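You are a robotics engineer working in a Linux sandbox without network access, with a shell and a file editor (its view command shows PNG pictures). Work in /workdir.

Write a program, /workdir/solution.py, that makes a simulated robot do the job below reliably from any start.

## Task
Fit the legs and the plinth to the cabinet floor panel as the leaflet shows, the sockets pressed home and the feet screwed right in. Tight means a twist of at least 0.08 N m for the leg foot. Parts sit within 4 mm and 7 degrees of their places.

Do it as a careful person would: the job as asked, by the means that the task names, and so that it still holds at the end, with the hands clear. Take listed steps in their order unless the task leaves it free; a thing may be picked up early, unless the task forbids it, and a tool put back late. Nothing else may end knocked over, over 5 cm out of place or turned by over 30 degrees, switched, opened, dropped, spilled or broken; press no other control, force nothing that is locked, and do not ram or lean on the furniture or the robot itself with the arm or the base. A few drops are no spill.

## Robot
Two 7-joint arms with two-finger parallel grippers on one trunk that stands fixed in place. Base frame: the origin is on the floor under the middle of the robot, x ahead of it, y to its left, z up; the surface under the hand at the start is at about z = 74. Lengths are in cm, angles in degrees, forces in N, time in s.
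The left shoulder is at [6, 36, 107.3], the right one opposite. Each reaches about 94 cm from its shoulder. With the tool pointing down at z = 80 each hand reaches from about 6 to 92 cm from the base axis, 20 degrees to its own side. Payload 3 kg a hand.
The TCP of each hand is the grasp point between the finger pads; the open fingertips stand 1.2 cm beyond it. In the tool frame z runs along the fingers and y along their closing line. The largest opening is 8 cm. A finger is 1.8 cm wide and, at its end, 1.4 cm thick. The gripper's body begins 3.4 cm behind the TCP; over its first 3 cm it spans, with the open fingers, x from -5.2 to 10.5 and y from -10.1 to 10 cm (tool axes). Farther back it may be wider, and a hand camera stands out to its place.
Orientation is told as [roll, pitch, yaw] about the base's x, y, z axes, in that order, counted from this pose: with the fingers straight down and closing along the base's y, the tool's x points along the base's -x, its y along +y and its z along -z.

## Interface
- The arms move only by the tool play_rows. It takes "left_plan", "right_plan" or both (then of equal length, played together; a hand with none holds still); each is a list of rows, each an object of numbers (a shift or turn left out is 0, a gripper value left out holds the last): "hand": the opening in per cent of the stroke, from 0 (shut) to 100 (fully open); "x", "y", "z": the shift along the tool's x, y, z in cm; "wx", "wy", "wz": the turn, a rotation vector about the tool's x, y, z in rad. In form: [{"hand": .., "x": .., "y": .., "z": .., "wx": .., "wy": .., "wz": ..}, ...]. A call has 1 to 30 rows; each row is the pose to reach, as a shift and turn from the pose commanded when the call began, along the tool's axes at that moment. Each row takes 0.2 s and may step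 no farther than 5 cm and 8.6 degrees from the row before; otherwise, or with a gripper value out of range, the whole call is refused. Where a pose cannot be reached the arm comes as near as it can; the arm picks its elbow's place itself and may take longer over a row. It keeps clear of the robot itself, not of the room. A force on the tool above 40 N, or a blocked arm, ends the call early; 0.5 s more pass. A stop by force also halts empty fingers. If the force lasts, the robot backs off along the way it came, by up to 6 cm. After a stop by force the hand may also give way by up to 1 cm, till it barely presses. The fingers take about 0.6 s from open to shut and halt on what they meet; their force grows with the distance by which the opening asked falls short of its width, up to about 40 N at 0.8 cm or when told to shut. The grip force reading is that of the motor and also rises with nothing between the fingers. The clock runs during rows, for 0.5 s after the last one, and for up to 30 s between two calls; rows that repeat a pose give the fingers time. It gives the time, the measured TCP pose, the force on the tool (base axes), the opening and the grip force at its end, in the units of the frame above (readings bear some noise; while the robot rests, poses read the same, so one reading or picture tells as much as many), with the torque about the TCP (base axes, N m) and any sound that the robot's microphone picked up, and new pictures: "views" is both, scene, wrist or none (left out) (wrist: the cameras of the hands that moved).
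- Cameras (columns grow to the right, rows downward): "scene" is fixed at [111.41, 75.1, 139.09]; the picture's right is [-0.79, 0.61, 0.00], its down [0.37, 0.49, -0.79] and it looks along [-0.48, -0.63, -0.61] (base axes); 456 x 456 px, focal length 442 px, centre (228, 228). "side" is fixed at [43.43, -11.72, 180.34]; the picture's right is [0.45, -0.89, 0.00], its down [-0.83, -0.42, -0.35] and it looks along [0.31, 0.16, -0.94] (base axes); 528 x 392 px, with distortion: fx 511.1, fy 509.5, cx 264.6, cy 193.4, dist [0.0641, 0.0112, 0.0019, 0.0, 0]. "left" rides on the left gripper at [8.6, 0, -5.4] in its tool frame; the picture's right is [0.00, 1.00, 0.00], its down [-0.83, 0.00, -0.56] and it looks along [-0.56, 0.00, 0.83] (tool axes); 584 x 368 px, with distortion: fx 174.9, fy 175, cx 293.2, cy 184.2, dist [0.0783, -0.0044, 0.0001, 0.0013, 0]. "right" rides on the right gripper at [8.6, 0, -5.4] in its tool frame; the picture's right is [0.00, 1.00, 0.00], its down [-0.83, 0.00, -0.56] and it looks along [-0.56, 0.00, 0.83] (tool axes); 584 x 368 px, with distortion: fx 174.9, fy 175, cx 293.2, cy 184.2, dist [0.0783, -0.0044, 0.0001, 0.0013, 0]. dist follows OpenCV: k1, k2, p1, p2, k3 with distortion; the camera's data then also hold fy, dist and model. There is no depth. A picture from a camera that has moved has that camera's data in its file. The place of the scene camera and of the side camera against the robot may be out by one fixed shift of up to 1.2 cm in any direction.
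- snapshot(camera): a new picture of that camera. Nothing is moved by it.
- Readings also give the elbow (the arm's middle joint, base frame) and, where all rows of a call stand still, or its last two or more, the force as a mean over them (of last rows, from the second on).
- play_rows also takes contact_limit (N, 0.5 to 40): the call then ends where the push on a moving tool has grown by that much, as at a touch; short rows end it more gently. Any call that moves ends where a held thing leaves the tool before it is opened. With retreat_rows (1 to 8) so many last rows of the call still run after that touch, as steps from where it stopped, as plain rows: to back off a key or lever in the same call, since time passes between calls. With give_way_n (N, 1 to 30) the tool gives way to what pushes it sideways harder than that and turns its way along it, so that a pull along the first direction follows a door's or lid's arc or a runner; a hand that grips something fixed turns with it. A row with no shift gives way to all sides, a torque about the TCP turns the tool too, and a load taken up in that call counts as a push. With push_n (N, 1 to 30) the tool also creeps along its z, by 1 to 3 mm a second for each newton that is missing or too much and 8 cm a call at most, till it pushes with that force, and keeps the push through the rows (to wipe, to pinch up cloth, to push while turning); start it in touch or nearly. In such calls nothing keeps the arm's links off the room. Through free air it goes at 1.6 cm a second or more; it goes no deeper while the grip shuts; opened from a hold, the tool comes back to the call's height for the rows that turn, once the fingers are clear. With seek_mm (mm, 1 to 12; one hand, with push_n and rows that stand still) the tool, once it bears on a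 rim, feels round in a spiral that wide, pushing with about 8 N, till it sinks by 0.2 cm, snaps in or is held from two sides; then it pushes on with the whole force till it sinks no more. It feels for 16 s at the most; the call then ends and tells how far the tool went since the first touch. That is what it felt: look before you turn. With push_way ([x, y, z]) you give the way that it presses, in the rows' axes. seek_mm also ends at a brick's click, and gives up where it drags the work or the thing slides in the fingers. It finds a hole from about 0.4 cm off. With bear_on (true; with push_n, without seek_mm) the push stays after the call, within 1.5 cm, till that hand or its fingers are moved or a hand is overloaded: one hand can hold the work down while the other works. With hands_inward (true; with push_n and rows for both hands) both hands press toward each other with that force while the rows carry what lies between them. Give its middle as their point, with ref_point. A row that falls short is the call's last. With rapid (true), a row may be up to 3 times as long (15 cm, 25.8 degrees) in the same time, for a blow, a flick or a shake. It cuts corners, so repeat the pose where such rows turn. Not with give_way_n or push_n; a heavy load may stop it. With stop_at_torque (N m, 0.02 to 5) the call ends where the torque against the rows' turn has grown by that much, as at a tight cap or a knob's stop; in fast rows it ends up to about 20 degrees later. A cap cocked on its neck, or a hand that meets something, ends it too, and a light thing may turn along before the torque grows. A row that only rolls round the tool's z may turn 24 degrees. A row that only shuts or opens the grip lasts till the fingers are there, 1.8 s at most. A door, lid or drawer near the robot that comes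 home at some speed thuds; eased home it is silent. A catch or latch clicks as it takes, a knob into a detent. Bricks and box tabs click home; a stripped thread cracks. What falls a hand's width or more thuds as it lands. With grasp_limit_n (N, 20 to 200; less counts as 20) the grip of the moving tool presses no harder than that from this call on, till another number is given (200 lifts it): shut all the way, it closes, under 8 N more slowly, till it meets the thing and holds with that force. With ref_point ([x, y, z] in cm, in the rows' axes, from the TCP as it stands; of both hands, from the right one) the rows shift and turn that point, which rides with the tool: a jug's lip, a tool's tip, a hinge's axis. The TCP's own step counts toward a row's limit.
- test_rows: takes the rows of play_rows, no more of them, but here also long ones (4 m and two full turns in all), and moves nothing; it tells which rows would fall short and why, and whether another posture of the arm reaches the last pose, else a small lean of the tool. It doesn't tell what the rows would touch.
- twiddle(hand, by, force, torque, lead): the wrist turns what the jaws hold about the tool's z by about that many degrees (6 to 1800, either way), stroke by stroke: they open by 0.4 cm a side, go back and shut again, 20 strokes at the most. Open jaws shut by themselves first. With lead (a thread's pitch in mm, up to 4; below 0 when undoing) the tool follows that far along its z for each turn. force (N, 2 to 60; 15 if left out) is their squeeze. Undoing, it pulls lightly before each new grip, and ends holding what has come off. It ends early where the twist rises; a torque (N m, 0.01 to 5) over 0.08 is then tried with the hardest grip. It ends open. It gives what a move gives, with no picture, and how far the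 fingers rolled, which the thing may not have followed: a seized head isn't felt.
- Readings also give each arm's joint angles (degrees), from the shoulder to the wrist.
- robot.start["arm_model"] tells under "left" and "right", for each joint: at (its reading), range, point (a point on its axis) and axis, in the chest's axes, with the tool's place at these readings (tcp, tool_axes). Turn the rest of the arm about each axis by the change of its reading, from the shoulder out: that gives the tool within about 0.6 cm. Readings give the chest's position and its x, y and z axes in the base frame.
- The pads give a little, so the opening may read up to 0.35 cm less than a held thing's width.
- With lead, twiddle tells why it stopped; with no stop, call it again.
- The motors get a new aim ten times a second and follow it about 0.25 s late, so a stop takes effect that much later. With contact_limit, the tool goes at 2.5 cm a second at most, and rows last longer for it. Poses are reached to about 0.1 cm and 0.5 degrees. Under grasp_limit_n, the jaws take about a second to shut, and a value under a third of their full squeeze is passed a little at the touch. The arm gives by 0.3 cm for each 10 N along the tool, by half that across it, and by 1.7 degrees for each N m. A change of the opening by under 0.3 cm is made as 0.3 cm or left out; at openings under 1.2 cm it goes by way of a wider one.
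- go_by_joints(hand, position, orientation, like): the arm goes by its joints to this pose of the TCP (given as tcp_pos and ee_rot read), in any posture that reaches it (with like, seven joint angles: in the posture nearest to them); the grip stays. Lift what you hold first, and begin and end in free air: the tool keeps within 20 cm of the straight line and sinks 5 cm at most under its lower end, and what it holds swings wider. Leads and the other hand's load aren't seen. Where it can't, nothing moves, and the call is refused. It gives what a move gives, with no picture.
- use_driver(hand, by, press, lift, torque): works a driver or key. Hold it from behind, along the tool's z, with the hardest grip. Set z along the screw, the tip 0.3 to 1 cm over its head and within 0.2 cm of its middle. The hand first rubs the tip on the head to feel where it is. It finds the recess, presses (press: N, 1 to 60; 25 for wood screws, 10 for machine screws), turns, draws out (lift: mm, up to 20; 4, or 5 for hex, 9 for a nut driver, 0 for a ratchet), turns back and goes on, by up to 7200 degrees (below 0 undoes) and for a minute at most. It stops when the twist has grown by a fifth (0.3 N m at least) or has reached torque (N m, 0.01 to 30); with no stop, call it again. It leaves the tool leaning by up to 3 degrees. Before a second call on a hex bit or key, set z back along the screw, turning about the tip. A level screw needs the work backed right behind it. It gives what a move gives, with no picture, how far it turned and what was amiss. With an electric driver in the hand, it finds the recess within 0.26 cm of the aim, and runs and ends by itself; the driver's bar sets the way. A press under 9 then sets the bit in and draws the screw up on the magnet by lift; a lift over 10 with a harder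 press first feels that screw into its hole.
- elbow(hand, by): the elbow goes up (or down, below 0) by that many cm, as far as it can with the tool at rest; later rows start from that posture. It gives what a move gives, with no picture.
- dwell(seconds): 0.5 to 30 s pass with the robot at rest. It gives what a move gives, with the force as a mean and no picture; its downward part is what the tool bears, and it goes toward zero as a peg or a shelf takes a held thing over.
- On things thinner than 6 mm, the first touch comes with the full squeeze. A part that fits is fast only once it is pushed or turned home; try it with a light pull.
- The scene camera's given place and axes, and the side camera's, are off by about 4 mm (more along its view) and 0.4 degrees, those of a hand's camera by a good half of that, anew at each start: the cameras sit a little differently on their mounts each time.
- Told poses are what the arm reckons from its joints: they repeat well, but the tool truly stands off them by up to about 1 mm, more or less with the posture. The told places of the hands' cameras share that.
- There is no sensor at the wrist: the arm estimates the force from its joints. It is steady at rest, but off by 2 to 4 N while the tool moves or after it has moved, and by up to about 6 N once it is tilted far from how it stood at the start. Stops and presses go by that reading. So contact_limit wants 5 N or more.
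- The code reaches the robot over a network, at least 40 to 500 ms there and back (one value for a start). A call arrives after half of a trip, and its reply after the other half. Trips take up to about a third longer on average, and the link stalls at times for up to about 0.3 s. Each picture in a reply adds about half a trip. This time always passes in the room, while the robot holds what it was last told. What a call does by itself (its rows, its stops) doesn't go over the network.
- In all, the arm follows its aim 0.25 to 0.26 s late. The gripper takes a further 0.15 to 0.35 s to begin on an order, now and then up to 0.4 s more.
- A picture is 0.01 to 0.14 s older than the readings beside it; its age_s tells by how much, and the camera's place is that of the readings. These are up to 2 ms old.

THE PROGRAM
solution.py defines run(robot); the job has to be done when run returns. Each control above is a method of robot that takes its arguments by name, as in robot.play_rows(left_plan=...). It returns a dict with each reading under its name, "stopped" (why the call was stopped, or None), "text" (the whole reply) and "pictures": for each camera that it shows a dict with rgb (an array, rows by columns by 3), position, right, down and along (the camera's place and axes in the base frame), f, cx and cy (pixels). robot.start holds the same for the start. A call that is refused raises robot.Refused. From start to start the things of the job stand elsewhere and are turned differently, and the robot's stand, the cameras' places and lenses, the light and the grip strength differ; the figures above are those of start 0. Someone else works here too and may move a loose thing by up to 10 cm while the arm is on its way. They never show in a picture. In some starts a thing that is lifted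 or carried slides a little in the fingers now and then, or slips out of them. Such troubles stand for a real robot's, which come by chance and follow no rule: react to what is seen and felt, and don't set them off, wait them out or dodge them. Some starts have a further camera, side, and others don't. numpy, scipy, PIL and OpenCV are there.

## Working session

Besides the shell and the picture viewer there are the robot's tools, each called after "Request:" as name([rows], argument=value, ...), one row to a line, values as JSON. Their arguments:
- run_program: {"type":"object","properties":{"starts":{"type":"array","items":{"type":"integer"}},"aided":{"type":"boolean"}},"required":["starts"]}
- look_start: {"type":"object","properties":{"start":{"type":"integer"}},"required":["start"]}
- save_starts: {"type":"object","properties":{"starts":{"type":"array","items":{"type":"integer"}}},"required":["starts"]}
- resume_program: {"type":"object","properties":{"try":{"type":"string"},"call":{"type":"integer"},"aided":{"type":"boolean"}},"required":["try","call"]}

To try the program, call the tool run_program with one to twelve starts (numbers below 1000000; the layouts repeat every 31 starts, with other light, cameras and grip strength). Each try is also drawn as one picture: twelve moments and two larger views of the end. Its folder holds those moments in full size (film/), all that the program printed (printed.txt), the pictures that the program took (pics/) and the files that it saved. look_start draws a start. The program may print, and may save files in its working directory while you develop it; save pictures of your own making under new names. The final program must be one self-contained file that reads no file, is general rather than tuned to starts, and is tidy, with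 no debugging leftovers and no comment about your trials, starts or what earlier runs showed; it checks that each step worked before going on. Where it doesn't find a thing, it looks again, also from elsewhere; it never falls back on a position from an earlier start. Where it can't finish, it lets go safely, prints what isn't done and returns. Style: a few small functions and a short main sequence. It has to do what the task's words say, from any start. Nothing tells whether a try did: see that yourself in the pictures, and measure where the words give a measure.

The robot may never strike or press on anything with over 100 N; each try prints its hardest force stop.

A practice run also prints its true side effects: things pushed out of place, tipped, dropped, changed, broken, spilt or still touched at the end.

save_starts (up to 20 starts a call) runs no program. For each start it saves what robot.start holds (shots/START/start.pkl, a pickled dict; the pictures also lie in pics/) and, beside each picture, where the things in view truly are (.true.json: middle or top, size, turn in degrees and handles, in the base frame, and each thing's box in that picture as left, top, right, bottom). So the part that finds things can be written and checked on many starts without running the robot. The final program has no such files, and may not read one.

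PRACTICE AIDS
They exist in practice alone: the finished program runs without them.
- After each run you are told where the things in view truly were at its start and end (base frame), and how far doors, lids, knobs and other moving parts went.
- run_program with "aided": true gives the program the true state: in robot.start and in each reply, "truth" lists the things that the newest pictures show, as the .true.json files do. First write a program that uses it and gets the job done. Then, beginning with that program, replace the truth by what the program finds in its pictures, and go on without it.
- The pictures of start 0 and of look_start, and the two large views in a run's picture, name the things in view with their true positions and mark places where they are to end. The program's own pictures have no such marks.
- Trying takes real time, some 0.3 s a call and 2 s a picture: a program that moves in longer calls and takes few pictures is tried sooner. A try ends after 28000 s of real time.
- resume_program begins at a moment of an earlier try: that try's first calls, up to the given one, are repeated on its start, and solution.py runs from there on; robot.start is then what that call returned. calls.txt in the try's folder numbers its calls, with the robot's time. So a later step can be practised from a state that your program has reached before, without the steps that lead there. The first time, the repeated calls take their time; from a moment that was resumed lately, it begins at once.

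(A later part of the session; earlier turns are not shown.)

```bash
cd /workdir && cat src/d_bench.py src/c_arm.py
```

```text
# ---------------------------------------------------------------- the bench

ROUNDS = ((72, 32, 105), (68, 24, 108), (76, 40, 104))  # where to look from: ahead, beside the panel, height


class Part:
    """A part: loose, with its pose in the base frame, or on a leg, with its pose on the panel."""

    def __init__(self, kind, pose, leg=None):
        self.kind, self.pose, self.leg = kind, pose, leg
        self.handled = False  # a hand has been at it since it was last seen
        self.done = False


class Bench:
    """The two arms and all that is known of the things before them."""
    MAP = Grid(0.3, [TRAY_TOP])

    def __init__(self, robot):
        self.arms = [Arm(robot, 'left'), Arm(robot, 'right')]
        self.panel = None
        self.parts = []
        self.ground = np.full(self.MAP.points.shape[:2], TRAY_TOP, np.float32)
        self.table = np.zeros(self.ground.shape, bool)  # where parts can lie

    def where(self, part):
        return part.pose if part.leg is None else self.panel @ part.pose

    def fitted(self, kind, leg):
        return next((part for part in self.parts if (part.kind, part.leg) == (kind, leg)), None)

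    def vacant(self, kind):
        return [leg for leg in KINDS[kind].legs if not self.fitted(kind, leg)]

    def loose(self, kind):
        """The loose parts of a kind; if some lie on the panel, where they are in the way, only those."""
        loose = [part for part in self.parts if (part.kind, part.leg) == (kind, None)]
        return [part for part in loose if over_panel(self.panel, part.pose[:3, 3])] or loose

    def things(self, *without):
        """Kind and pose of the parts that are not in a hand."""
        without += tuple(arm.load for arm in self.arms)
        return [(part.kind, self.where(part)) for part in self.parts if part not in without]

    def heights(self, margin, *without):
        """A map of the highest thing within a margin of each cell."""
        panel = [] if self.panel is None else [('panel', self.panel)]
        return self.MAP.heights(self.things(*without) + panel, margin, self.ground)

    def floor(self):
        """A map of the surfaces that parts can lie on; inf elsewhere."""
        return np.where(self.table, self.MAP.heights([('panel', self.panel)], 0, self.ground), np.inf)

    def clearance(self, heights, points):
        """How far the points stay above a map of heights."""
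        return (points[:, 2] - heights[self.MAP.cells(points)]).min()

    def free_spots(self, part):
        """Level places with room for a part, one about the panel and one before each arm."""
        floor, room = self.heights(0, part), 0
        for level in (TABLE, PANEL_TOP, TRAY_TOP)[:2 if part.kind == 'tube' else 3]:  # a tray's holes would tip a tube
            flat = np.pad((abs(floor - level) < 0.1) & self.table, 1)
            room += ndimage.distance_transform_edt(flat, self.MAP.size)[1:-1, 1:-1].clip(max=12)
        free = room > (7.5 if part.kind == 'tube' else 4.5)
        spots = np.c_[self.MAP.points[free][:, 0, :2], floor[free]]
        aims = [self.panel[:3, 3]] + [arm.shoulder + (58, 0, -30) for arm in self.arms]
        return [spots[(norm(spots - aim, axis=1) - 2 * room[free]).argmin()] for aim in aims if free.any()]

    def travel(self, arm, goal, width=None):
        """Take a hand and its load up, over all that is in the way, and down to the goal."""
        points, heights = hand_points(8), self.heights(1.5)
        if arm.load:
            points = np.vstack([points, place(arm.held, points_of(arm.load.kind))])
        way = arm.way(arm.pose, [goal], 1.5)
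        level = max(pose[2, 3] - self.clearance(heights, arm.bulk(pose, points)) for pose in way) + 3
        up, over = (arm.leant(raised(pose, max(level - pose[2, 3], 0))) for pose in (arm.pose, goal))
        if norm((goal - arm.pose)[:2, 3]) > 1 or angle_between(goal, arm.pose) > 3 or level < goal[2, 3]:
            arm.must_go(up, over, width=width)
        if level > goal[2, 3]:
            arm.must_go(goal, step=1.2, width=width)

    def park(self, arm):
        if norm(arm.pose - arm.rest) > 0.5:
            self.travel(arm, arm.rest, width=8)
            arm.unwind()

    def make_way(self, arm):
        """Get an arm ready for work, with the other one out of its way."""
        for other in self.arms:
            if other is not arm or arm.wound:
                self.park(other)

    def look_from(self, arm, at, yaw):
        """Take a picture from a place, or from as near to it as the arm gets."""
        pose = tool(at, yaw)
        while arm.slack(pose) < 1:
            pose = shifted(pose, unit(arm.shoulder - pose[:3, 3]) * (1, 1, 0))
        self.make_way(arm)
        rise = max(3 - self.clearance(self.heights(1.5), place(pose, hand_points(8))), 0)
        with contextlib.suppress(Upset):
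            self.travel(arm, arm.leant(raised(pose, rise)))
        return arm.look()

    def look_across(self, arm, pose):
        """A picture of a place of work with the hand turned by a quarter: one picture alone ranges poorly."""
        yaw = heading(pose @ FINGERS_DOWN) - np.copysign(90, arm.split(pose)[5])
        return self.look_from(arm, (*pose[:2, 3], SAFE_LEVEL + 2), yaw)

    def look_round(self, x, aside, height):
        """Pictures of the bench left and right of the panel, each from four sides."""
        return [self.look_from(arm, (x + ahead, self.panel[1, 3] + (aside + out) * arm.side, height), yaw * arm.side)
                for arm in self.arms for ahead, out, yaw in ((0, -13, 60), (0, 2, 0), (2, 14, -65), (8, 2, -175))]

    def look_closely(self, at):
        """Pictures of a spot from close by, from four sides."""
        arm = min(self.arms, key=lambda arm: norm(arm.shoulder - at))
        return [self.look_from(arm, at + 9 * UP, yaw * arm.side) for yaw in (90, 0, -90, -175)]

    def find_panel(self):
        """Find the bare panel, and set up both hand cameras on its holes. Gives the pictures."""
        left = self.arms[0]
        views = []
        for x, y in ((70, 14), (76, 0), (70, 30), (62, 10)):
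            views.append(self.look_from(left, (x, y, 106), 0))
            self.panel, score = spot_panel(views)
            if score > 0.75:
                break
        else:
            self.panel = None
            raise Upset('the panel was not found')
        for arm in self.arms:
            for x, y, z, yaw in ((-3, 2, 17, 70), (-3, 4, 20, 0), (-3, 7, 17, -75), (-6, 2, 17, -170)):
                views.append(self.look_from(arm, place(self.panel, np.array([x, y * arm.side, z])), yaw * arm.side))
        self.panel = spot_panel(views)[0]
        views += self.look_round(*ROUNDS[0])
        rough, self.panel = self.panel, None
        for x, y in ((0, 0), (0, 1.3), (0, -1.3), (1.3, 0), (-1.3, 0)):
            panel, quality = calibrate(views, shifted(rough, (x, y, 0)))
            if quality > 0.7:
                self.panel = panel
                return views
        raise Upset("the panel's holes were not made out")

    def follow_panel(self, views, hiding=()):
        """Refine the panel's pose by its holes and sockets; gives how well they were met."""
        def measure(panel, reach):
            standing = [(part.kind, panel @ part.pose) for part in self.parts if part.leg is not None]
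            return [edges(view, 'socket' if self.fitted('socket', leg) else 'holes', at, reach,
                          [other for other in standing if norm(other[1] - at) > 0.1] + list(hiding), ground=PANEL_TOP)
                    for view in views for leg in range(4) for at in [panel @ seat('socket', leg, 0)]]

        def swung(turn, x, y):
            start = self.panel @ frame((x, y, 0), turn) @ frame((-x, -y, 0))
            return fit(measure, start, (0.5, 0.5, 0.01, 0, 0, 2))
        panel, quality = swung(0, 0, 0)
        if quality < 0.75:  # work on a leg may have swung the panel round it
            other = max((swung(turn, *leg) for turn in (3, -3, 6, -6) for leg in LEGS), key=lambda found: found[1])
            panel, quality = other if other[1] > 0.83 else (panel, quality)
        if quality > 0.5:
            self.panel = panel
        return quality

    def refind_panel(self, arm, fewest=2):
        """Find the panel again after it has moved. Gives the pictures."""
        views = []
        for x, y, yaw in ((-2, 2, 0), (2, 6, -75), (4, 0, -170), (0, -4, 70)):
            views.append(self.look_from(arm, self.panel[:3, 3] + (x, y * arm.side, 28), yaw * arm.side))
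            panel, score = spot_panel(views)
            if len(views) >= fewest and score > 0.6:
                before, self.panel = self.panel, panel
                if self.follow_panel(views) > 0.6:
                    return views
                self.panel = before
        raise Upset('the panel was not found again')

    def sight(self, part, view, earlier):
        """Refine where a part stands; gives how far that is from where it was thought to be."""
        views = [view, *earlier]
        if part.leg is not None and self.follow_panel(views) < 0.4:
            raise Upset('the panel is not where it was')
        before = self.where(part)
        if part.leg is None:
            tilt = 14 if part.kind == 'foot' and before[2, 3] < TABLE + 0.1 else 0.1  # it may lean on a tray's edge
            pose, quality = best_fit(views, part.kind, before, self.things(part), (1, 1, 0.02, tilt, tilt, 8))
        else:
            pose, quality = fit_part(views, part.kind, before, self.things(part), FIXED)
        if quality < 0.45 or part.kind == 'tube' and fit_part([view], 'tube', pose, self.things(part), FIXED)[1] < 0.4:
            raise Upset(f'a {part.kind} is not where it was')
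        part.pose = pose if part.leg is None else inv(self.panel) @ pose
        return norm((pose - before)[:3, 3])

    def tube_top_offset(self, view, leg, hiding):
        """How far the top of a fitted tube stands off the axis of its leg."""
        tube = self.fitted('tube', leg)
        if not tube:
            return np.zeros(3)
        pose, others = self.where(tube), self.things(tube) + hiding
        leaning, quality = fit(lambda at, reach: [edges(view, 'tube', at, reach, others)],
                               pose, (0.03, 0.03, 0.01, 1.5, 1.5, 0), reaches=(0.4, 0.4, 0.2, 0.2))
        return (place(leaning, 11.6 * UP) - place(pose, 11.6 * UP)) * (1, 1, 0) * (quality > 0.5)

    def sits(self, part, views):
        """How well the pictures show a part where it should be."""
        before = self.where(part)
        if part.kind == 'clip' and part.leg is not None:
            return fit_tab(views, before, self.things(part))[1]
        pose, quality = fit_part(views, part.kind, before, self.things(part), FIXED)
        return quality * (norm((pose - before)[:3, 3]) < 0.45)

    def inspect(self, arm, part):
        """See whether a part sits in its place on the panel, if need be from several sides."""
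        view = arm.look()
        if self.follow_panel([view]) > 0.45 and self.sits(part, [view]) > 0.5:
            return True
        return self.sits(part, self.refind_panel(arm)) > 0.45

    def still_there(self, part, views):
        """Whether a part is where it was. One that was seen fitted is, unless pictures see through its place."""
        if part.leg is None:
            return not part.handled and self.sits(part, views) > 0.55
        spot = middle(part.kind, self.where(part)) + UP * (part.kind == 'foot')
        if part.handled:
            return self.sits(part, views + self.look_closely(spot)) > 0.5
        return self.sits(part, views) > 0.4 or sum(view.bare(spot, self.panel) for view in views) < 2

    def clip_turn(self, clip):
        """How far a fitted clip has swung round on its tube."""
        views = self.look_closely(self.where(clip)[:3, 3] + 5 * UP)
        if self.follow_panel(views) < 0.4:
            raise Upset('the panel is not where it was')
        pose, quality = fit_tab(views, self.where(clip), self.things(clip))
        if quality < 0.4:
            raise Upset('a clip is not where it was')
        clip.pose = frame(clip.pose[:3, 3], heading(inv(self.panel) @ pose))
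        return heading(clip.pose)

    def plinth_offset(self, arm, plinth):
        """How far the fitted plinth stands off the panel's middle, seen from behind with both ends in sight."""
        views = [self.look_from(arm, place(self.panel, np.array([x, 0, 23])), heading(self.panel)) for x in (5, 9)]
        if self.follow_panel(views) < 0.6:
            raise Upset('the panel is not where it was')
        pose, quality = fit_part(views, 'plinth', self.where(plinth), self.things(plinth), (0.1, 1, 0.05, 0.1, 0.1, 1))
        if quality < 0.45:
            raise Upset('the plinth is not where it was')
        return (inv(self.panel) @ pose)[1, 3]

    def missing(self):
        return sum(len(spec.legs) for spec in KINDS.values()) - len(self.parts)

    def undone(self):
        """What is left to do, in words."""
        done = Counter(part.kind for part in self.parts if part.done)
        return ', '.join(f'{left} x {kind}' for kind, spec in KINDS.items() if (left := len(spec.legs) - done[kind]))

    def add(self, found):
        """List new parts. One that seems to stand nearly upright, a little off the surface, stands on it."""
        for kind, pose in found:
            level = self.floor()[self.MAP.cells(pose[None, :3, 3])][0]
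            flat = pose[2, 2] > 0.975 and abs(pose[2, 3] - level) < 0.7
            self.parts.append(Part(kind, frame((*pose[:2, 3], level), heading(pose)) if flat else pose))

    def search(self, views):
        """List the parts that are missing: many as they were laid out, the last two however they lie."""
        def find(pictures, stances, least=0.5):
            return find_parts(pictures, self.panel, self.floor(), stances, self.things(), least)
        if self.missing() > 2:
            self.add(find(views, LAID_OUT))
        if self.missing() in (1, 2):
            count = len(self.parts)
            self.add(find(views, LAID_OUT + FALLEN, 0.3))
            close = [view for part in self.parts[count:] for view in self.look_closely(middle(part.kind, part.pose))]
            del self.parts[count:]
            found = find(views + close, LAID_OUT + FALLEN, 0.4) if close else []
            self.add([(kind, any_way_round(views + close, kind, pose, self.things())) for kind, pose in found])

    def take_stock(self):
        """Find the panel and all parts, looking again from elsewhere for those that are missing."""
        if self.panel is None:
            views = self.find_panel()
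        else:
            views = self.refind_panel(self.arms[0], 4) + self.look_round(*ROUNDS[0])
        self.map_ground(views)
        self.parts = [part for part in self.parts if self.still_there(part, views)]
        for part in self.parts:
            part.handled = False
            if part.leg is not None and part.kind not in ('foot', 'plinth'):
                part.done = part.kind != 'clip' or part.done and not self.vacant('plinth')
        self.search(views)
        for place_to_look in ROUNDS[1:]:
            if self.missing():
                self.search(self.look_round(*place_to_look))

    def map_ground(self, views):
        """Map the table, the trays on it, and the slope of whatever stands behind them."""
        cells = self.MAP.points[..., 0, :]
        blue, low_blue = np.array([[view.sample(view.blue / (view.light + 0.4), at) for view in views]
                                   for at in (cells, cells + (TABLE - TRAY_TOP) * UP)])
        top = (low_blue > 0.13).any(0)
        seen_past = (blue > -0.1) & [view.bare(cells, self.panel) for view in views]
        trays = patches(((blue < -0.2).sum(0) > 2) & ~seen_past.any(0), rectangle_round)
        behind = ~top & ~trays & ~over_panel(self.panel, cells) & (cells[..., 0] > 85)
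        slope = 1.8 * self.MAP.size * ndimage.binary_opening(behind, np.ones((15, 45))).cumsum(0)
        self.ground = np.float32(np.where(trays, TRAY_TOP, TABLE + slope))
        self.table = patches(top, cv2.convexHull) & (trays | (slope == 0))
# ---------------------------------------------------------------- moving

class Upset(Exception):
    """A step did not go as it should."""


class Stuck(Exception):
    """A step cannot be done, and trying again will not help."""


class Arm:
    """One arm, moved to poses of the base frame."""
    STRETCH, HAND_LENGTH, WRIST_OFFSET, STIFFNESS = 71.9, 20.7, 8.8, 24
    JOINT = np.array([(x, y, np.hypot(x, y) ** 2 / 15 - 7.5) for x in range(-6, 7, 3) for y in range(-6, 7, 3)])

    def __init__(self, robot, name):
        self.robot, self.name = robot, name
        self.side = 1 if name == 'left' else -1
        self.shoulder = np.add(robot.start['chest position'], robot.start['arm_model'][name]['point'][0])
        self.rest = tool((56, 8 + 61 * self.side, 104))
        self.camera = Camera()
        self.load, self.held = None, None  # the part in the jaws, and its pose in the tool's frame
        self.widths = (0, 0)  # between which the jaws stand while they hold it
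        self.sounds = ''
        self.goal, self.mishaps = self.rest, []  # where the hand was last sent, and where steps went wrong
        self.note(robot.start)

    def note(self, reply):
        """Take in the readings of a reply."""
        self.reply = reply
        self.pose = frame(reply[f'{self.name}_tcp_pos'])
        self.pose[:3, :3] = Rotation.from_euler('xyz', reply[f'{self.name}_ee_rot'], degrees=True).as_matrix()
        self.pose = self.pose @ FINGERS_DOWN
        self.width = reply[f'{self.name}_gripper_width']
        self.force = np.array(reply[f'{self.name}_ft_force'])
        self.wound = abs(reply[f'{self.name}_joint angles'][2]) > 75  # the elbow has drifted far aside
        self.sounds += str(reply.get('heard', ''))

    def bearing(self, at):
        return np.degrees(np.arctan2(*(at - self.shoulder)[1::-1]))

    def wrist(self, pose):
        """The middle of the wrist joint, which stands off the tool's axis toward the shoulder."""
        behind, along = place(pose, -self.HAND_LENGTH * UP), pose[:3, 2]
        back = self.shoulder - behind
        return behind + self.WRIST_OFFSET * unit(back - back @ along * along)

    def slack(self, pose):
        """How much farther the arm could stretch at this pose."""
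        return self.STRETCH - norm(self.wrist(pose) - self.shoulder)

    def bulk(self, pose, points):
        """Where points that ride with the tool are at a pose, and points under the wrist joint and its fork."""
        wrist = self.wrist(pose)
        fork = wrist + 9.5 * unit(np.cross(pose[:3, 2], wrist - pose[:3, 3]))
        return np.vstack([place(pose, points), wrist + self.JOINT, fork + 0.7 * self.JOINT])

    def leant(self, pose):
        """The pose, with the wrist leant back toward the shoulder if it is out of reach."""
        back = np.radians(2) * unit(np.cross(UP, self.shoulder - pose[:3, 3]))
        for _ in range(15):
            if self.slack(pose) < 0.3:
                pose = nudged(pose, np.r_[0, 0, 0, back], pose[:3, 3])
        return pose

    def split(self, pose):
        """A pose as place, lean (a rotation vector) and the wrist's roll from its mid-range."""
        swing = unit(np.cross(-UP, pose[:3, 2])) * np.degrees(np.arccos(np.clip(-pose[2, 2], -1, 1)))
        level = Rotation.from_rotvec(-swing, degrees=True).as_matrix() @ (pose @ FINGERS_DOWN)[:3, :3]
        return np.r_[pose[:3, 3], swing[:2], wrap(heading(level) - self.bearing(pose[:3, 3]) + 45 * self.side)]

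    def join(self, six):
        pose = tool(six[:3], six[5] + self.bearing(six[:3]) - 45 * self.side)
        return nudged(pose, np.radians([0, 0, 0, six[3], six[4], 0]), six[:3])

    def way(self, start, goals, step=4.5):
        """Poses from the start through the goals, in steps short enough for a row."""
        poses = []
        for a, b in itertools.pairwise(map(self.split, [start, *goals])):
            count, excess = norm((b - a)[:3]) / step, np.inf
            while excess > 1:
                stretch = [self.join(six) for six in np.linspace(a, b, int(count) + 2)]
                excess = max(angle_between(*pair) for pair in itertools.pairwise(stretch)) / 7.5
                count = (int(count) + 1) * excess
            poses += stretch[1:]
        return poses

    def rows(self, poses, width=None):
        rows = []
        for pose in poses:
            change = inv(self.pose) @ pose
            numbers = np.r_[change[:3, 3], Rotation.from_matrix(change[:3, :3]).as_rotvec()]
            rows.append(dict(zip(('x', 'y', 'z', 'wx', 'wy', 'wz'), numbers.tolist())))
            if width is not None:
                rows[-1]['hand'] = min(100.0, width / 0.08)
        return {f'{self.name}_plan': rows}

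    def play(self, poses, width=None, **options):
        """Play one call of rows; false if it ended early."""
        self.note(self.robot.play_rows(**self.rows(poses, width), **options))
        return not self.reply['stopped'] and not any('out of reach' in key for key in self.reply)

    def go(self, *goals, step=4.5, **options):
        poses, self.goal = self.way(self.pose, goals, step), goals[-1]
        return all(self.play(poses[i:i + 20], **options) for i in range(0, len(poses), 20))

    def must_go(self, *goals, **options):
        if not self.go(*goals, **options):
            why = str(self.reply['stopped'] or 'out of reach').split(';')[0]
            raise Upset(f'the {self.name} hand did not get there: {why}')

    def unwind(self):
        """At the resting place, bring the elbow back over the line from shoulder to hand."""
        self.note(self.robot.go_by_joints(hand=self.name, position=self.rest[:3, 3].tolist(), orientation=[0, 0, 0],
                                          like=[-25, 10, 0, 120, 0, 55, -25]))

    def over(self, pose):
        return self.pose[2, 3] - pose[2, 3]

    def turned(self, angle):
        """The hand's pose with its load turned about the upright."""
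        return nudged(self.pose, np.radians([0, 0, 0, 0, 0, angle]), (self.pose @ self.held)[:3, 3])

    def lower(self, goal):
        """Go down slowly till something is touched twice at one height; gives how far short that is."""
        for _ in range(6):
            before = self.pose
            if self.go(goal, step=0.4, contact_limit=8) or self.over(before) > -0.12:
                break
        return self.over(goal)

    def press(self, force, poses=(), **options):
        """Bear straight down with a force, standing still or while going through the poses."""
        self.play(poses or [self.pose] * 10, push_n=force, push_way=(-self.pose[2, :3]).tolist(), **options)

    def ease(self):
        """Take the push off the tool."""
        for _ in range(2):
            if self.force[2] > 4:
                self.go(raised(self.pose, self.force[2] / self.STIFFNESS))

    def holds(self):
        return self.widths[0] < self.width < self.widths[1]

    def grip(self, width):
        self.play([self.pose] * 2, width)

    def screw(self):
        """Turn a foot in by some strokes; true once it is tight."""
        self.note(self.robot.twiddle(hand=self.name, by=900, force=15, lead=4, torque=0.2))
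        return 'torque asked' in str(self.reply['stopped'])

    def look(self):
        return View(self.robot.snapshot(camera=self.name)['pictures'][self.name], self.camera)

    def fingers(self):
        return [('finger', self.pose @ frame(yaw=yaw) @ frame((0, self.width / 2, 0))) for yaw in (0, 180)]


def hand_points(opening):
    """Points on the fingers, the gripper's body, its camera and the wrist, in the tool's frame."""
    fingers = [(x, side * (opening / 2 + out * (1.4 + 0.33 * (1.2 - z))), z) for x in (-0.9, 0, 0.9)
               for side in (1, -1) for out in (0, 0.5, 1) for z in (1.2, 0, -1.2, -2.4)]
    body = [(side * x, y, z) for x, z in ((0.7, -3.4), (2.2, -3.4), (2.7, -6.5), (3.2, -10))
            for side in (1, -1) for y in np.linspace(-10.3, 10.3, 15)]
    profile = [(-5.2, -8.5), (-5.2, -4), (-3.7, -4), (4, -7), (5.5, -6.3),
               (7, -4.8), (8.9, -3.5), (10.5, -5.6), (9, -7.5)]
    camera = [(x, y, z) for x, z in profile for y in (-1.8, 0, 1.8)]
    wrist = [(r * np.cos(a) - off, r * np.sin(a) + off, z) for a in np.arange(0, 6.2, 0.3)
             for r, off, z in ((4.8, 0, -10.5), (4, 3.4, -11.5), (7, 0, -17), (7, 0, -22), (7, 0, -26))]
    return np.array(fingers + body + camera + wrist)
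```

```bash
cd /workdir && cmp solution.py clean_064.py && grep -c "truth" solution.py
```

```text
0
```

Request:
run_program(starts=[618,619,620,621,622,623])

```text
start 618: the program ran to its end; ended at 1214 s after 486 calls; force stops 0; side effects: none; picture: runs/064_start618/film.png
truly, at the start (base frame, cm): cabinet floor panel middle [72.4, 15.2, 74.9], turned -99.0 degrees; leg tube middle [84.8, -6.7, 80.2], turned -90.0 degrees; leg tube middle [84.7, -12.7, 80.2], turned -90.0 degrees; leg tube middle [84.7, -18.7, 80.2], turned -90.0 degrees; leg tube middle [84.6, -24.7, 80.2], turned -90.0 degrees; plinth clip middle [84.0, 47.2, 77.1], turned -89.0 degrees; plinth clip middle [84.1, 38.2, 77.1], turned -89.0 degrees; plinth middle [76.6, 54.2, 83.6], turned 1.0 degrees; leg socket middle [67.2, 47.1, 77.1], turned -89.0 degrees; leg foot middle [66.3, -10.5, 76.1], turned -90.0 degrees; leg socket middle [67.2, 38.1, 77.1], turned -89.0 degrees; leg foot middle [64.8, -28.7, 75.8], turned -17.0 degrees; leg socket middle [75.2, 47.1, 77.1], turned -89.0 degrees; leg foot middle [75.3, -10.6, 76.1], turned -90.0 degrees; leg socket middle [75.2, 38.1, 77.1], turned -89.0 degrees; leg foot middle [75.2, -20.6, 76.1], turned -90.0 degrees
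truly, at the end (base frame, cm): cabinet floor panel middle [68.9, 15.7, 74.9], turned -98.0 degrees; leg tube middle [58.1, 8.3, 82.0], turned -40.0 degrees; leg tube middle [60.5, 25.7, 82.0], turned -100.0 degrees; leg tube middle [75.2, 6.0, 82.0], turned -100.0 degrees; leg tube middle [77.5, 23.4, 82.0], turned -100.0 degrees; plinth clip middle [78.4, 23.3, 79.1], turned -98.0 degrees; plinth clip middle [76.0, 5.9, 79.1], turned -98.0 degrees; plinth middle [80.6, 14.2, 83.0], turned -98.0 degrees; leg socket middle [77.5, 23.4, 76.5], turned -98.0 degrees; leg foot middle [77.5, 23.4, 87.4], turned -56.0 degrees; leg socket middle [60.5, 25.7, 76.6], turned -98.0 degrees; leg foot middle [58.1, 8.3, 87.4], turned -73.0 degrees; leg socket middle [75.2, 6.0, 76.5], turned 82.0 degrees; leg foot middle [75.1, 6.0, 87.4], turned -70.0 degrees; leg socket middle [58.1, 8.3, 76.6], turned -98.0 degrees; leg foot middle [60.5, 25.7, 87.4], turned -59.0 degrees
The legs and the plinth are fitted.

start 619: the program ran to its end; ended at 1221 s after 479 calls; force stops 0; side effects: none; picture: runs/064_start619/film.png
truly, at the start (base frame, cm): cabinet floor panel middle [69.5, 9.1, 74.9], turned -90.0 degrees; leg tube middle [83.0, -11.5, 80.2], turned -90.0 degrees; leg tube middle [83.0, -17.5, 80.2], turned -90.0 degrees; leg tube middle [83.0, -23.5, 80.2], turned -90.0 degrees; leg tube middle [83.0, -29.5, 80.2], turned -90.0 degrees; plinth clip middle [76.6, 41.2, 77.1], turned -83.0 degrees; plinth clip middle [77.6, 32.3, 77.1], turned -83.0 degrees; plinth middle [68.4, 47.4, 83.6], turned 7.0 degrees; leg socket middle [59.8, 39.2, 77.1], turned -83.0 degrees; leg foot middle [64.5, -15.5, 76.1], turned -90.0 degrees; leg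 socket middle [60.9, 30.3, 77.1], turned -83.0 degrees; leg foot middle [64.4, -33.4, 75.8], turned -99.0 degrees; leg socket middle [67.8, 40.2, 77.1], turned -83.0 degrees; leg foot middle [73.5, -15.5, 76.1], turned -90.0 degrees; leg socket middle [68.8, 31.2, 77.1], turned -83.0 degrees; leg foot middle [73.5, -25.5, 76.1], turned -90.0 degrees
truly, at the end (base frame, cm): cabinet floor panel middle [67.3, 9.5, 74.9], turned -90.0 degrees; leg tube middle [57.6, 0.7, 82.0], turned -92.0 degrees; leg tube middle [57.5, 18.2, 82.0], turned -91.0 degrees; leg tube middle [74.7, 18.3, 82.0], turned -92.0 degrees; leg tube middle [74.8, 0.8, 82.0], turned -92.0 degrees; plinth clip middle [75.5, 18.4, 79.1], turned -88.0 degrees; plinth clip middle [75.6, 0.8, 79.1], turned -88.0 degrees; plinth middle [79.0, 9.7, 83.0], turned -90.0 degrees; leg socket middle [74.7, 18.3, 76.6], turned -90.0 degrees; leg foot middle [74.7, 18.3, 87.4], turned -63.0 degrees; leg socket middle [57.6, 0.7, 76.6], turned -90.0 degrees; leg foot middle [57.6, 0.7, 87.4], turned -162.0 degrees; leg socket middle [74.8, 0.8, 76.6], turned 90.0 degrees; leg foot middle [74.8, 0.8, 87.4], turned -78.0 degrees; leg socket middle [57.5, 18.3, 76.6], turned -90.0 degrees; leg foot middle [57.5, 18.2, 87.4], turned -59.0 degrees
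The legs and the plinth are fitted.

start 620: the program ran to its end; ended at 1300 s after 509 calls; force stops 0; side effects: none; picture: runs/064_start620/film.png
truly, at the start (base frame, cm): cabinet floor panel middle [69.9, 10.8, 74.9], turned -86.0 degrees; leg tube middle [86.5, -13.9, 80.2], turned -100.0 degrees; leg tube middle [85.4, -19.8, 80.2], turned -100.0 degrees; leg tube middle [84.3, -25.7, 80.2], turned -100.0 degrees; leg tube middle [83.2, -31.6, 80.2], turned -100.0 degrees; plinth clip middle [81.3, 44.1, 77.1], turned -80.0 degrees; plinth clip middle [82.9, 35.3, 77.1], turned -80.0 degrees; plinth middle [72.7, 49.7, 83.6], turned 10.0 degrees; leg socket middle [64.7, 41.1, 77.1], turned -80.0 degrees; leg foot middle [67.5, -14.5, 76.1], turned -100.0 degrees; leg socket middle [66.3, 32.2, 77.1], turned -80.0 degrees; leg foot middle [68.9, -35.0, 75.8], turned -85.0 degrees; leg socket middle [72.5, 42.5, 77.1], turned -80.0 degrees; leg foot middle [76.4, -16.1, 76.1], turned -100.0 degrees; leg socket middle [74.2, 33.7, 77.1], turned -80.0 degrees; leg foot middle [65.7, -24.3, 76.1], turned -123.0 degrees
truly, at the end (base frame, cm): cabinet floor panel middle [68.7, 11.6, 74.9], turned -90.0 degrees; leg tube middle [59.1, 2.7, 82.0], turned -92.0 degrees; leg tube middle [59.0, 20.3, 82.0], turned -92.0 degrees; leg tube middle [76.2, 2.8, 82.0], turned -91.0 degrees; leg tube middle [76.2, 20.4, 82.0], turned -91.0 degrees; plinth clip middle [77.0, 20.4, 79.1], turned -90.0 degrees; plinth clip middle [77.1, 2.8, 79.1], turned -90.0 degrees; plinth middle [80.5, 11.5, 83.1], turned -90.0 degrees; leg socket middle [76.2, 20.4, 76.6], turned -90.0 degrees; leg foot middle [76.1, 20.4, 87.4], turned -71.0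 degrees; leg socket middle [59.1, 2.7, 76.6], turned -90.0 degrees; leg foot middle [59.1, 2.7, 87.4], turned -140.0 degrees; leg socket middle [76.3, 2.8, 76.6], turned 90.0 degrees; leg foot middle [76.3, 2.8, 87.4], turned -87.0 degrees; leg socket middle [59.0, 20.3, 76.6], turned -90.0 degrees; leg foot middle [59.0, 20.2, 87.4], turned -95.0 degrees
The legs and the plinth are fitted.

start 621: the program ran to its end; ended at 1635 s after 631 calls; force stops 0; side effects: none; picture: runs/064_start621/film.png
truly, at the start (base frame, cm): cabinet floor panel middle [74.0, 13.0, 74.9], turned -90.0 degrees; leg tube middle [84.7, -4.6, 80.2], turned -88.0 degrees; leg tube middle [84.9, -10.6, 80.2], turned -88.0 degrees; leg tube middle [85.0, -16.6, 80.2], turned -88.0 degrees; leg tube middle [85.2, -22.6, 80.2], turned -88.0 degrees; plinth clip middle [81.1, 42.3, 77.1], turned -96.0 degrees; plinth clip middle [80.1, 33.4, 77.1], turned -96.0 degrees; plinth middle [74.5, 50.1, 83.6], turned -6.0 degrees; leg socket middle [64.3, 44.1, 77.1], turned -96.0 degrees; leg foot middle [66.3, -9.1, 76.1], turned -88.0 degrees; leg socket middle [63.4, 35.1, 77.1], turned -96.0 degrees; leg foot middle [66.6, -19.1, 76.1], turned -88.0 degrees; leg socket middle [72.3, 43.2, 77.1], turned -96.0 degrees; leg foot middle [75.3, -8.9, 76.1], turned -88.0 degrees; leg socket middle [71.3, 34.3, 77.1], turned -96.0 degrees; leg foot middle [65.9, -29.0, 75.8], turned -109.0 degrees
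truly, at the end (base frame, cm): cabinet floor panel middle [68.9, 13.4, 74.9], turned -90.0 degrees; leg tube middle [59.2, 4.6, 82.0], turned -32.0 degrees; leg tube middle [59.2, 22.2, 82.0], turned -92.0 degrees; leg tube middle [76.5, 4.7, 82.0], turned -152.0 degrees; leg tube middle [76.4, 22.3, 82.0], turned -90.0 degrees; plinth clip middle [77.3, 22.2, 79.1], turned -92.0 degrees; plinth clip middle [77.3, 4.6, 79.1], turned -92.0 degrees; plinth middle [80.9, 13.2, 83.0], turned -90.0 degrees; leg socket middle [76.4, 22.3, 76.5], turned -90.0 degrees; leg foot middle [76.4, 22.3, 87.4], turned -61.0 degrees; leg socket middle [59.3, 4.6, 76.6], turned -90.0 degrees; leg foot middle [76.5, 4.7, 87.4], turned -77.0 degrees; leg socket middle [76.5, 4.7, 76.6], turned 90.0 degrees; leg foot middle [59.2, 22.2, 87.4], turned -94.0 degrees; leg socket middle [59.2, 22.2, 76.5], turned -90.0 degrees; leg foot middle [59.2, 4.6, 87.4], turned -141.0 degrees
Trouble: the left hand did not get there: stopped in row 20 (left hand): the held thing left the tool.
Trouble: a clip does not sit in its place.
The legs and the plinth are fitted.

start 622: the program ran to its end; ended at 1306 s after 487 calls; force stops 0; side effects: none; picture: runs/064_start622/film.png
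truly, at the start (base frame, cm): cabinet floor panel middle [72.1, 10.7, 74.9], turned -90.0 degrees; leg tube middle [86.2, -12.9, 80.2], turned -95.0 degrees; leg tube middle [85.7, -18.9, 80.2], turned -95.0 degrees; leg tube middle [85.2, -24.9, 80.2], turned -95.0 degrees; leg tube middle [84.7, -30.9, 80.2], turned -95.0 degrees; plinth clip middle [78.7, 41.0, 77.1], turned -94.0 degrees; plinth clip middle [78.1, 32.0, 77.1], turned -94.0 degrees; plinth middle [71.9, 48.6, 83.6], turned -4.0 degrees; leg socket middle [61.9, 42.2, 77.1], turned -94.0 degrees; leg foot middle [67.4, -15.5, 76.1], turned -95.0 degrees; leg socket middle [61.2, 33.2, 77.1], turned -94.0 degrees; leg foot middle [66.6, -25.4, 76.1], turned -95.0 degrees; leg socket middle [69.9, 41.6, 77.1], turned -94.0 degrees; leg foot middle [76.4, -16.2, 76.1], turned -95.0 degrees; leg socket middle [69.2, 32.6, 77.1], turned -94.0 degrees; leg foot middle [69.5, -35.7, 75.8], turned -169.0 degrees
truly, at the end (base frame, cm): cabinet floor panel middle [68.0, 11.4, 74.9], turned -89.0 degrees; leg tube middle [58.5, 2.4, 82.0], turned -91.0 degrees; leg tube middle [58.2, 20.0, 82.0], turned -91.0 degrees; leg tube middle [75.7, 2.7, 82.0], turned -150.0 degrees; leg tube middle [75.3, 20.3, 82.0], turned -90.0 degrees; plinth clip middle [76.2, 20.3, 79.1], turned -90.0 degrees; plinth clip middle [76.5, 2.7, 79.1], turned -89.0 degrees; plinth middle [79.8, 11.5, 83.1], turned -89.0 degrees; leg socket middle [75.4, 20.3, 76.6], turned -89.0 degrees; leg foot middle [75.3, 20.3, 87.4], turned -76.0 degrees; leg socket middle [58.2, 20.0, 76.6], turned -89.0 degrees; leg foot middle [58.2, 20.0, 87.4], turned -68.0 degrees; leg socket middle [75.7, 2.7, 76.6], turned 91.0 degrees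; leg foot middle [75.7, 2.7, 87.4], turned -75.0 degrees; leg socket middle [58.5, 2.4, 76.6], turned -89.0 degrees; leg foot middle [58.4, 2.4, 87.4], turned 129.0 degrees
The legs and the plinth are fitted.

start 623: the program ran to its end; ended at 1678 s after 679 calls; force stops 0; side effects: none; picture: runs/064_start623/film.png
truly, at the start (base frame, cm): cabinet floor panel middle [73.6, 11.0, 74.9], turned -90.0 degrees; leg tube middle [83.0, -11.5, 80.2], turned -90.0 degrees; leg tube middle [83.0, -17.5, 80.2], turned -90.0 degrees; leg tube middle [83.0, -23.5, 80.2], turned -90.0 degrees; leg tube middle [83.0, -29.5, 80.2], turned -90.0 degrees; plinth clip middle [82.1, 39.9, 77.1], turned -94.0 degrees; plinth clip middle [81.5, 30.9, 77.1], turned -94.0 degrees; plinth middle [75.3, 47.5, 83.6], turned -4.0 degrees; leg socket middle [65.3, 41.1, 77.1], turned -94.0 degrees; leg foot middle [64.5, -15.5, 76.1], turned -90.0 degrees; leg socket middle [64.6, 32.2, 77.1], turned -94.0 degrees; leg foot middle [64.5, -25.5, 76.1], turned -90.0 degrees; leg socket middle [73.3, 40.6, 77.1], turned -94.0 degrees; leg foot middle [73.5, -15.5, 76.1], turned -90.0 degrees; leg socket middle [72.6, 31.6, 77.1], turned -94.0 degrees; leg foot middle [75.4, -34.6, 75.8], turned 160.0 degrees
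truly, at the end (base frame, cm): cabinet floor panel middle [68.7, 11.7, 74.9], turned -90.0 degrees; leg tube middle [59.1, 2.8, 82.0], turned -92.0 degrees; leg tube middle [59.0, 20.4, 82.0], turned -92.0 degrees; leg tube middle [76.2, 20.5, 82.0], turned -152.0 degrees; leg tube middle [76.3, 2.9, 82.0], turned -92.0 degrees; plinth clip middle [77.0, 20.5, 79.1], turned -89.0 degrees; plinth clip middle [77.1, 2.9, 79.1], turned -90.0 degrees; plinth middle [80.6, 11.7, 83.0], turned -90.0 degrees; leg socket middle [76.2, 20.5, 76.5], turned -90.0 degrees; leg foot middle [76.2, 20.5, 87.4], turned -46.0 degrees; leg socket middle [59.0, 20.4, 76.6], turned -90.0 degrees; leg foot middle [59.0, 20.4, 87.4], turned -59.0 degrees; leg socket middle [76.3, 2.9, 76.5], turned -90.0 degrees; leg foot middle [76.3, 2.9, 87.4], turned -76.0 degrees; leg socket middle [59.1, 2.8, 76.6], turned -90.0 degrees; leg foot middle [59.1, 2.8, 87.4], turned 103.0 degrees
Trouble: the left hand did not get there: stopped in row 4 (left hand): the held thing left the tool.
Trouble: a tube did not go into its place.
The legs and the plinth are fitted.
```

```bash
cd /workdir && cmp solution.py clean_064.py && echo same; ls runs/064_start621 && cat runs/064_start621/printed.txt runs/064_start623/printed.txt
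```

```text
same
calls.txt
film
film.png
pics
printed.txt
solution.py
Trouble: the left hand did not get there: stopped in row 20 (left hand): the held thing left the tool.
Trouble: a clip does not sit in its place.
The legs and the plinth are fitted.
Trouble: the left hand did not get there: stopped in row 4 (left hand): the held thing left the tool.
Trouble: a tube did not go into its place.
The legs and the plinth are fitted.
```

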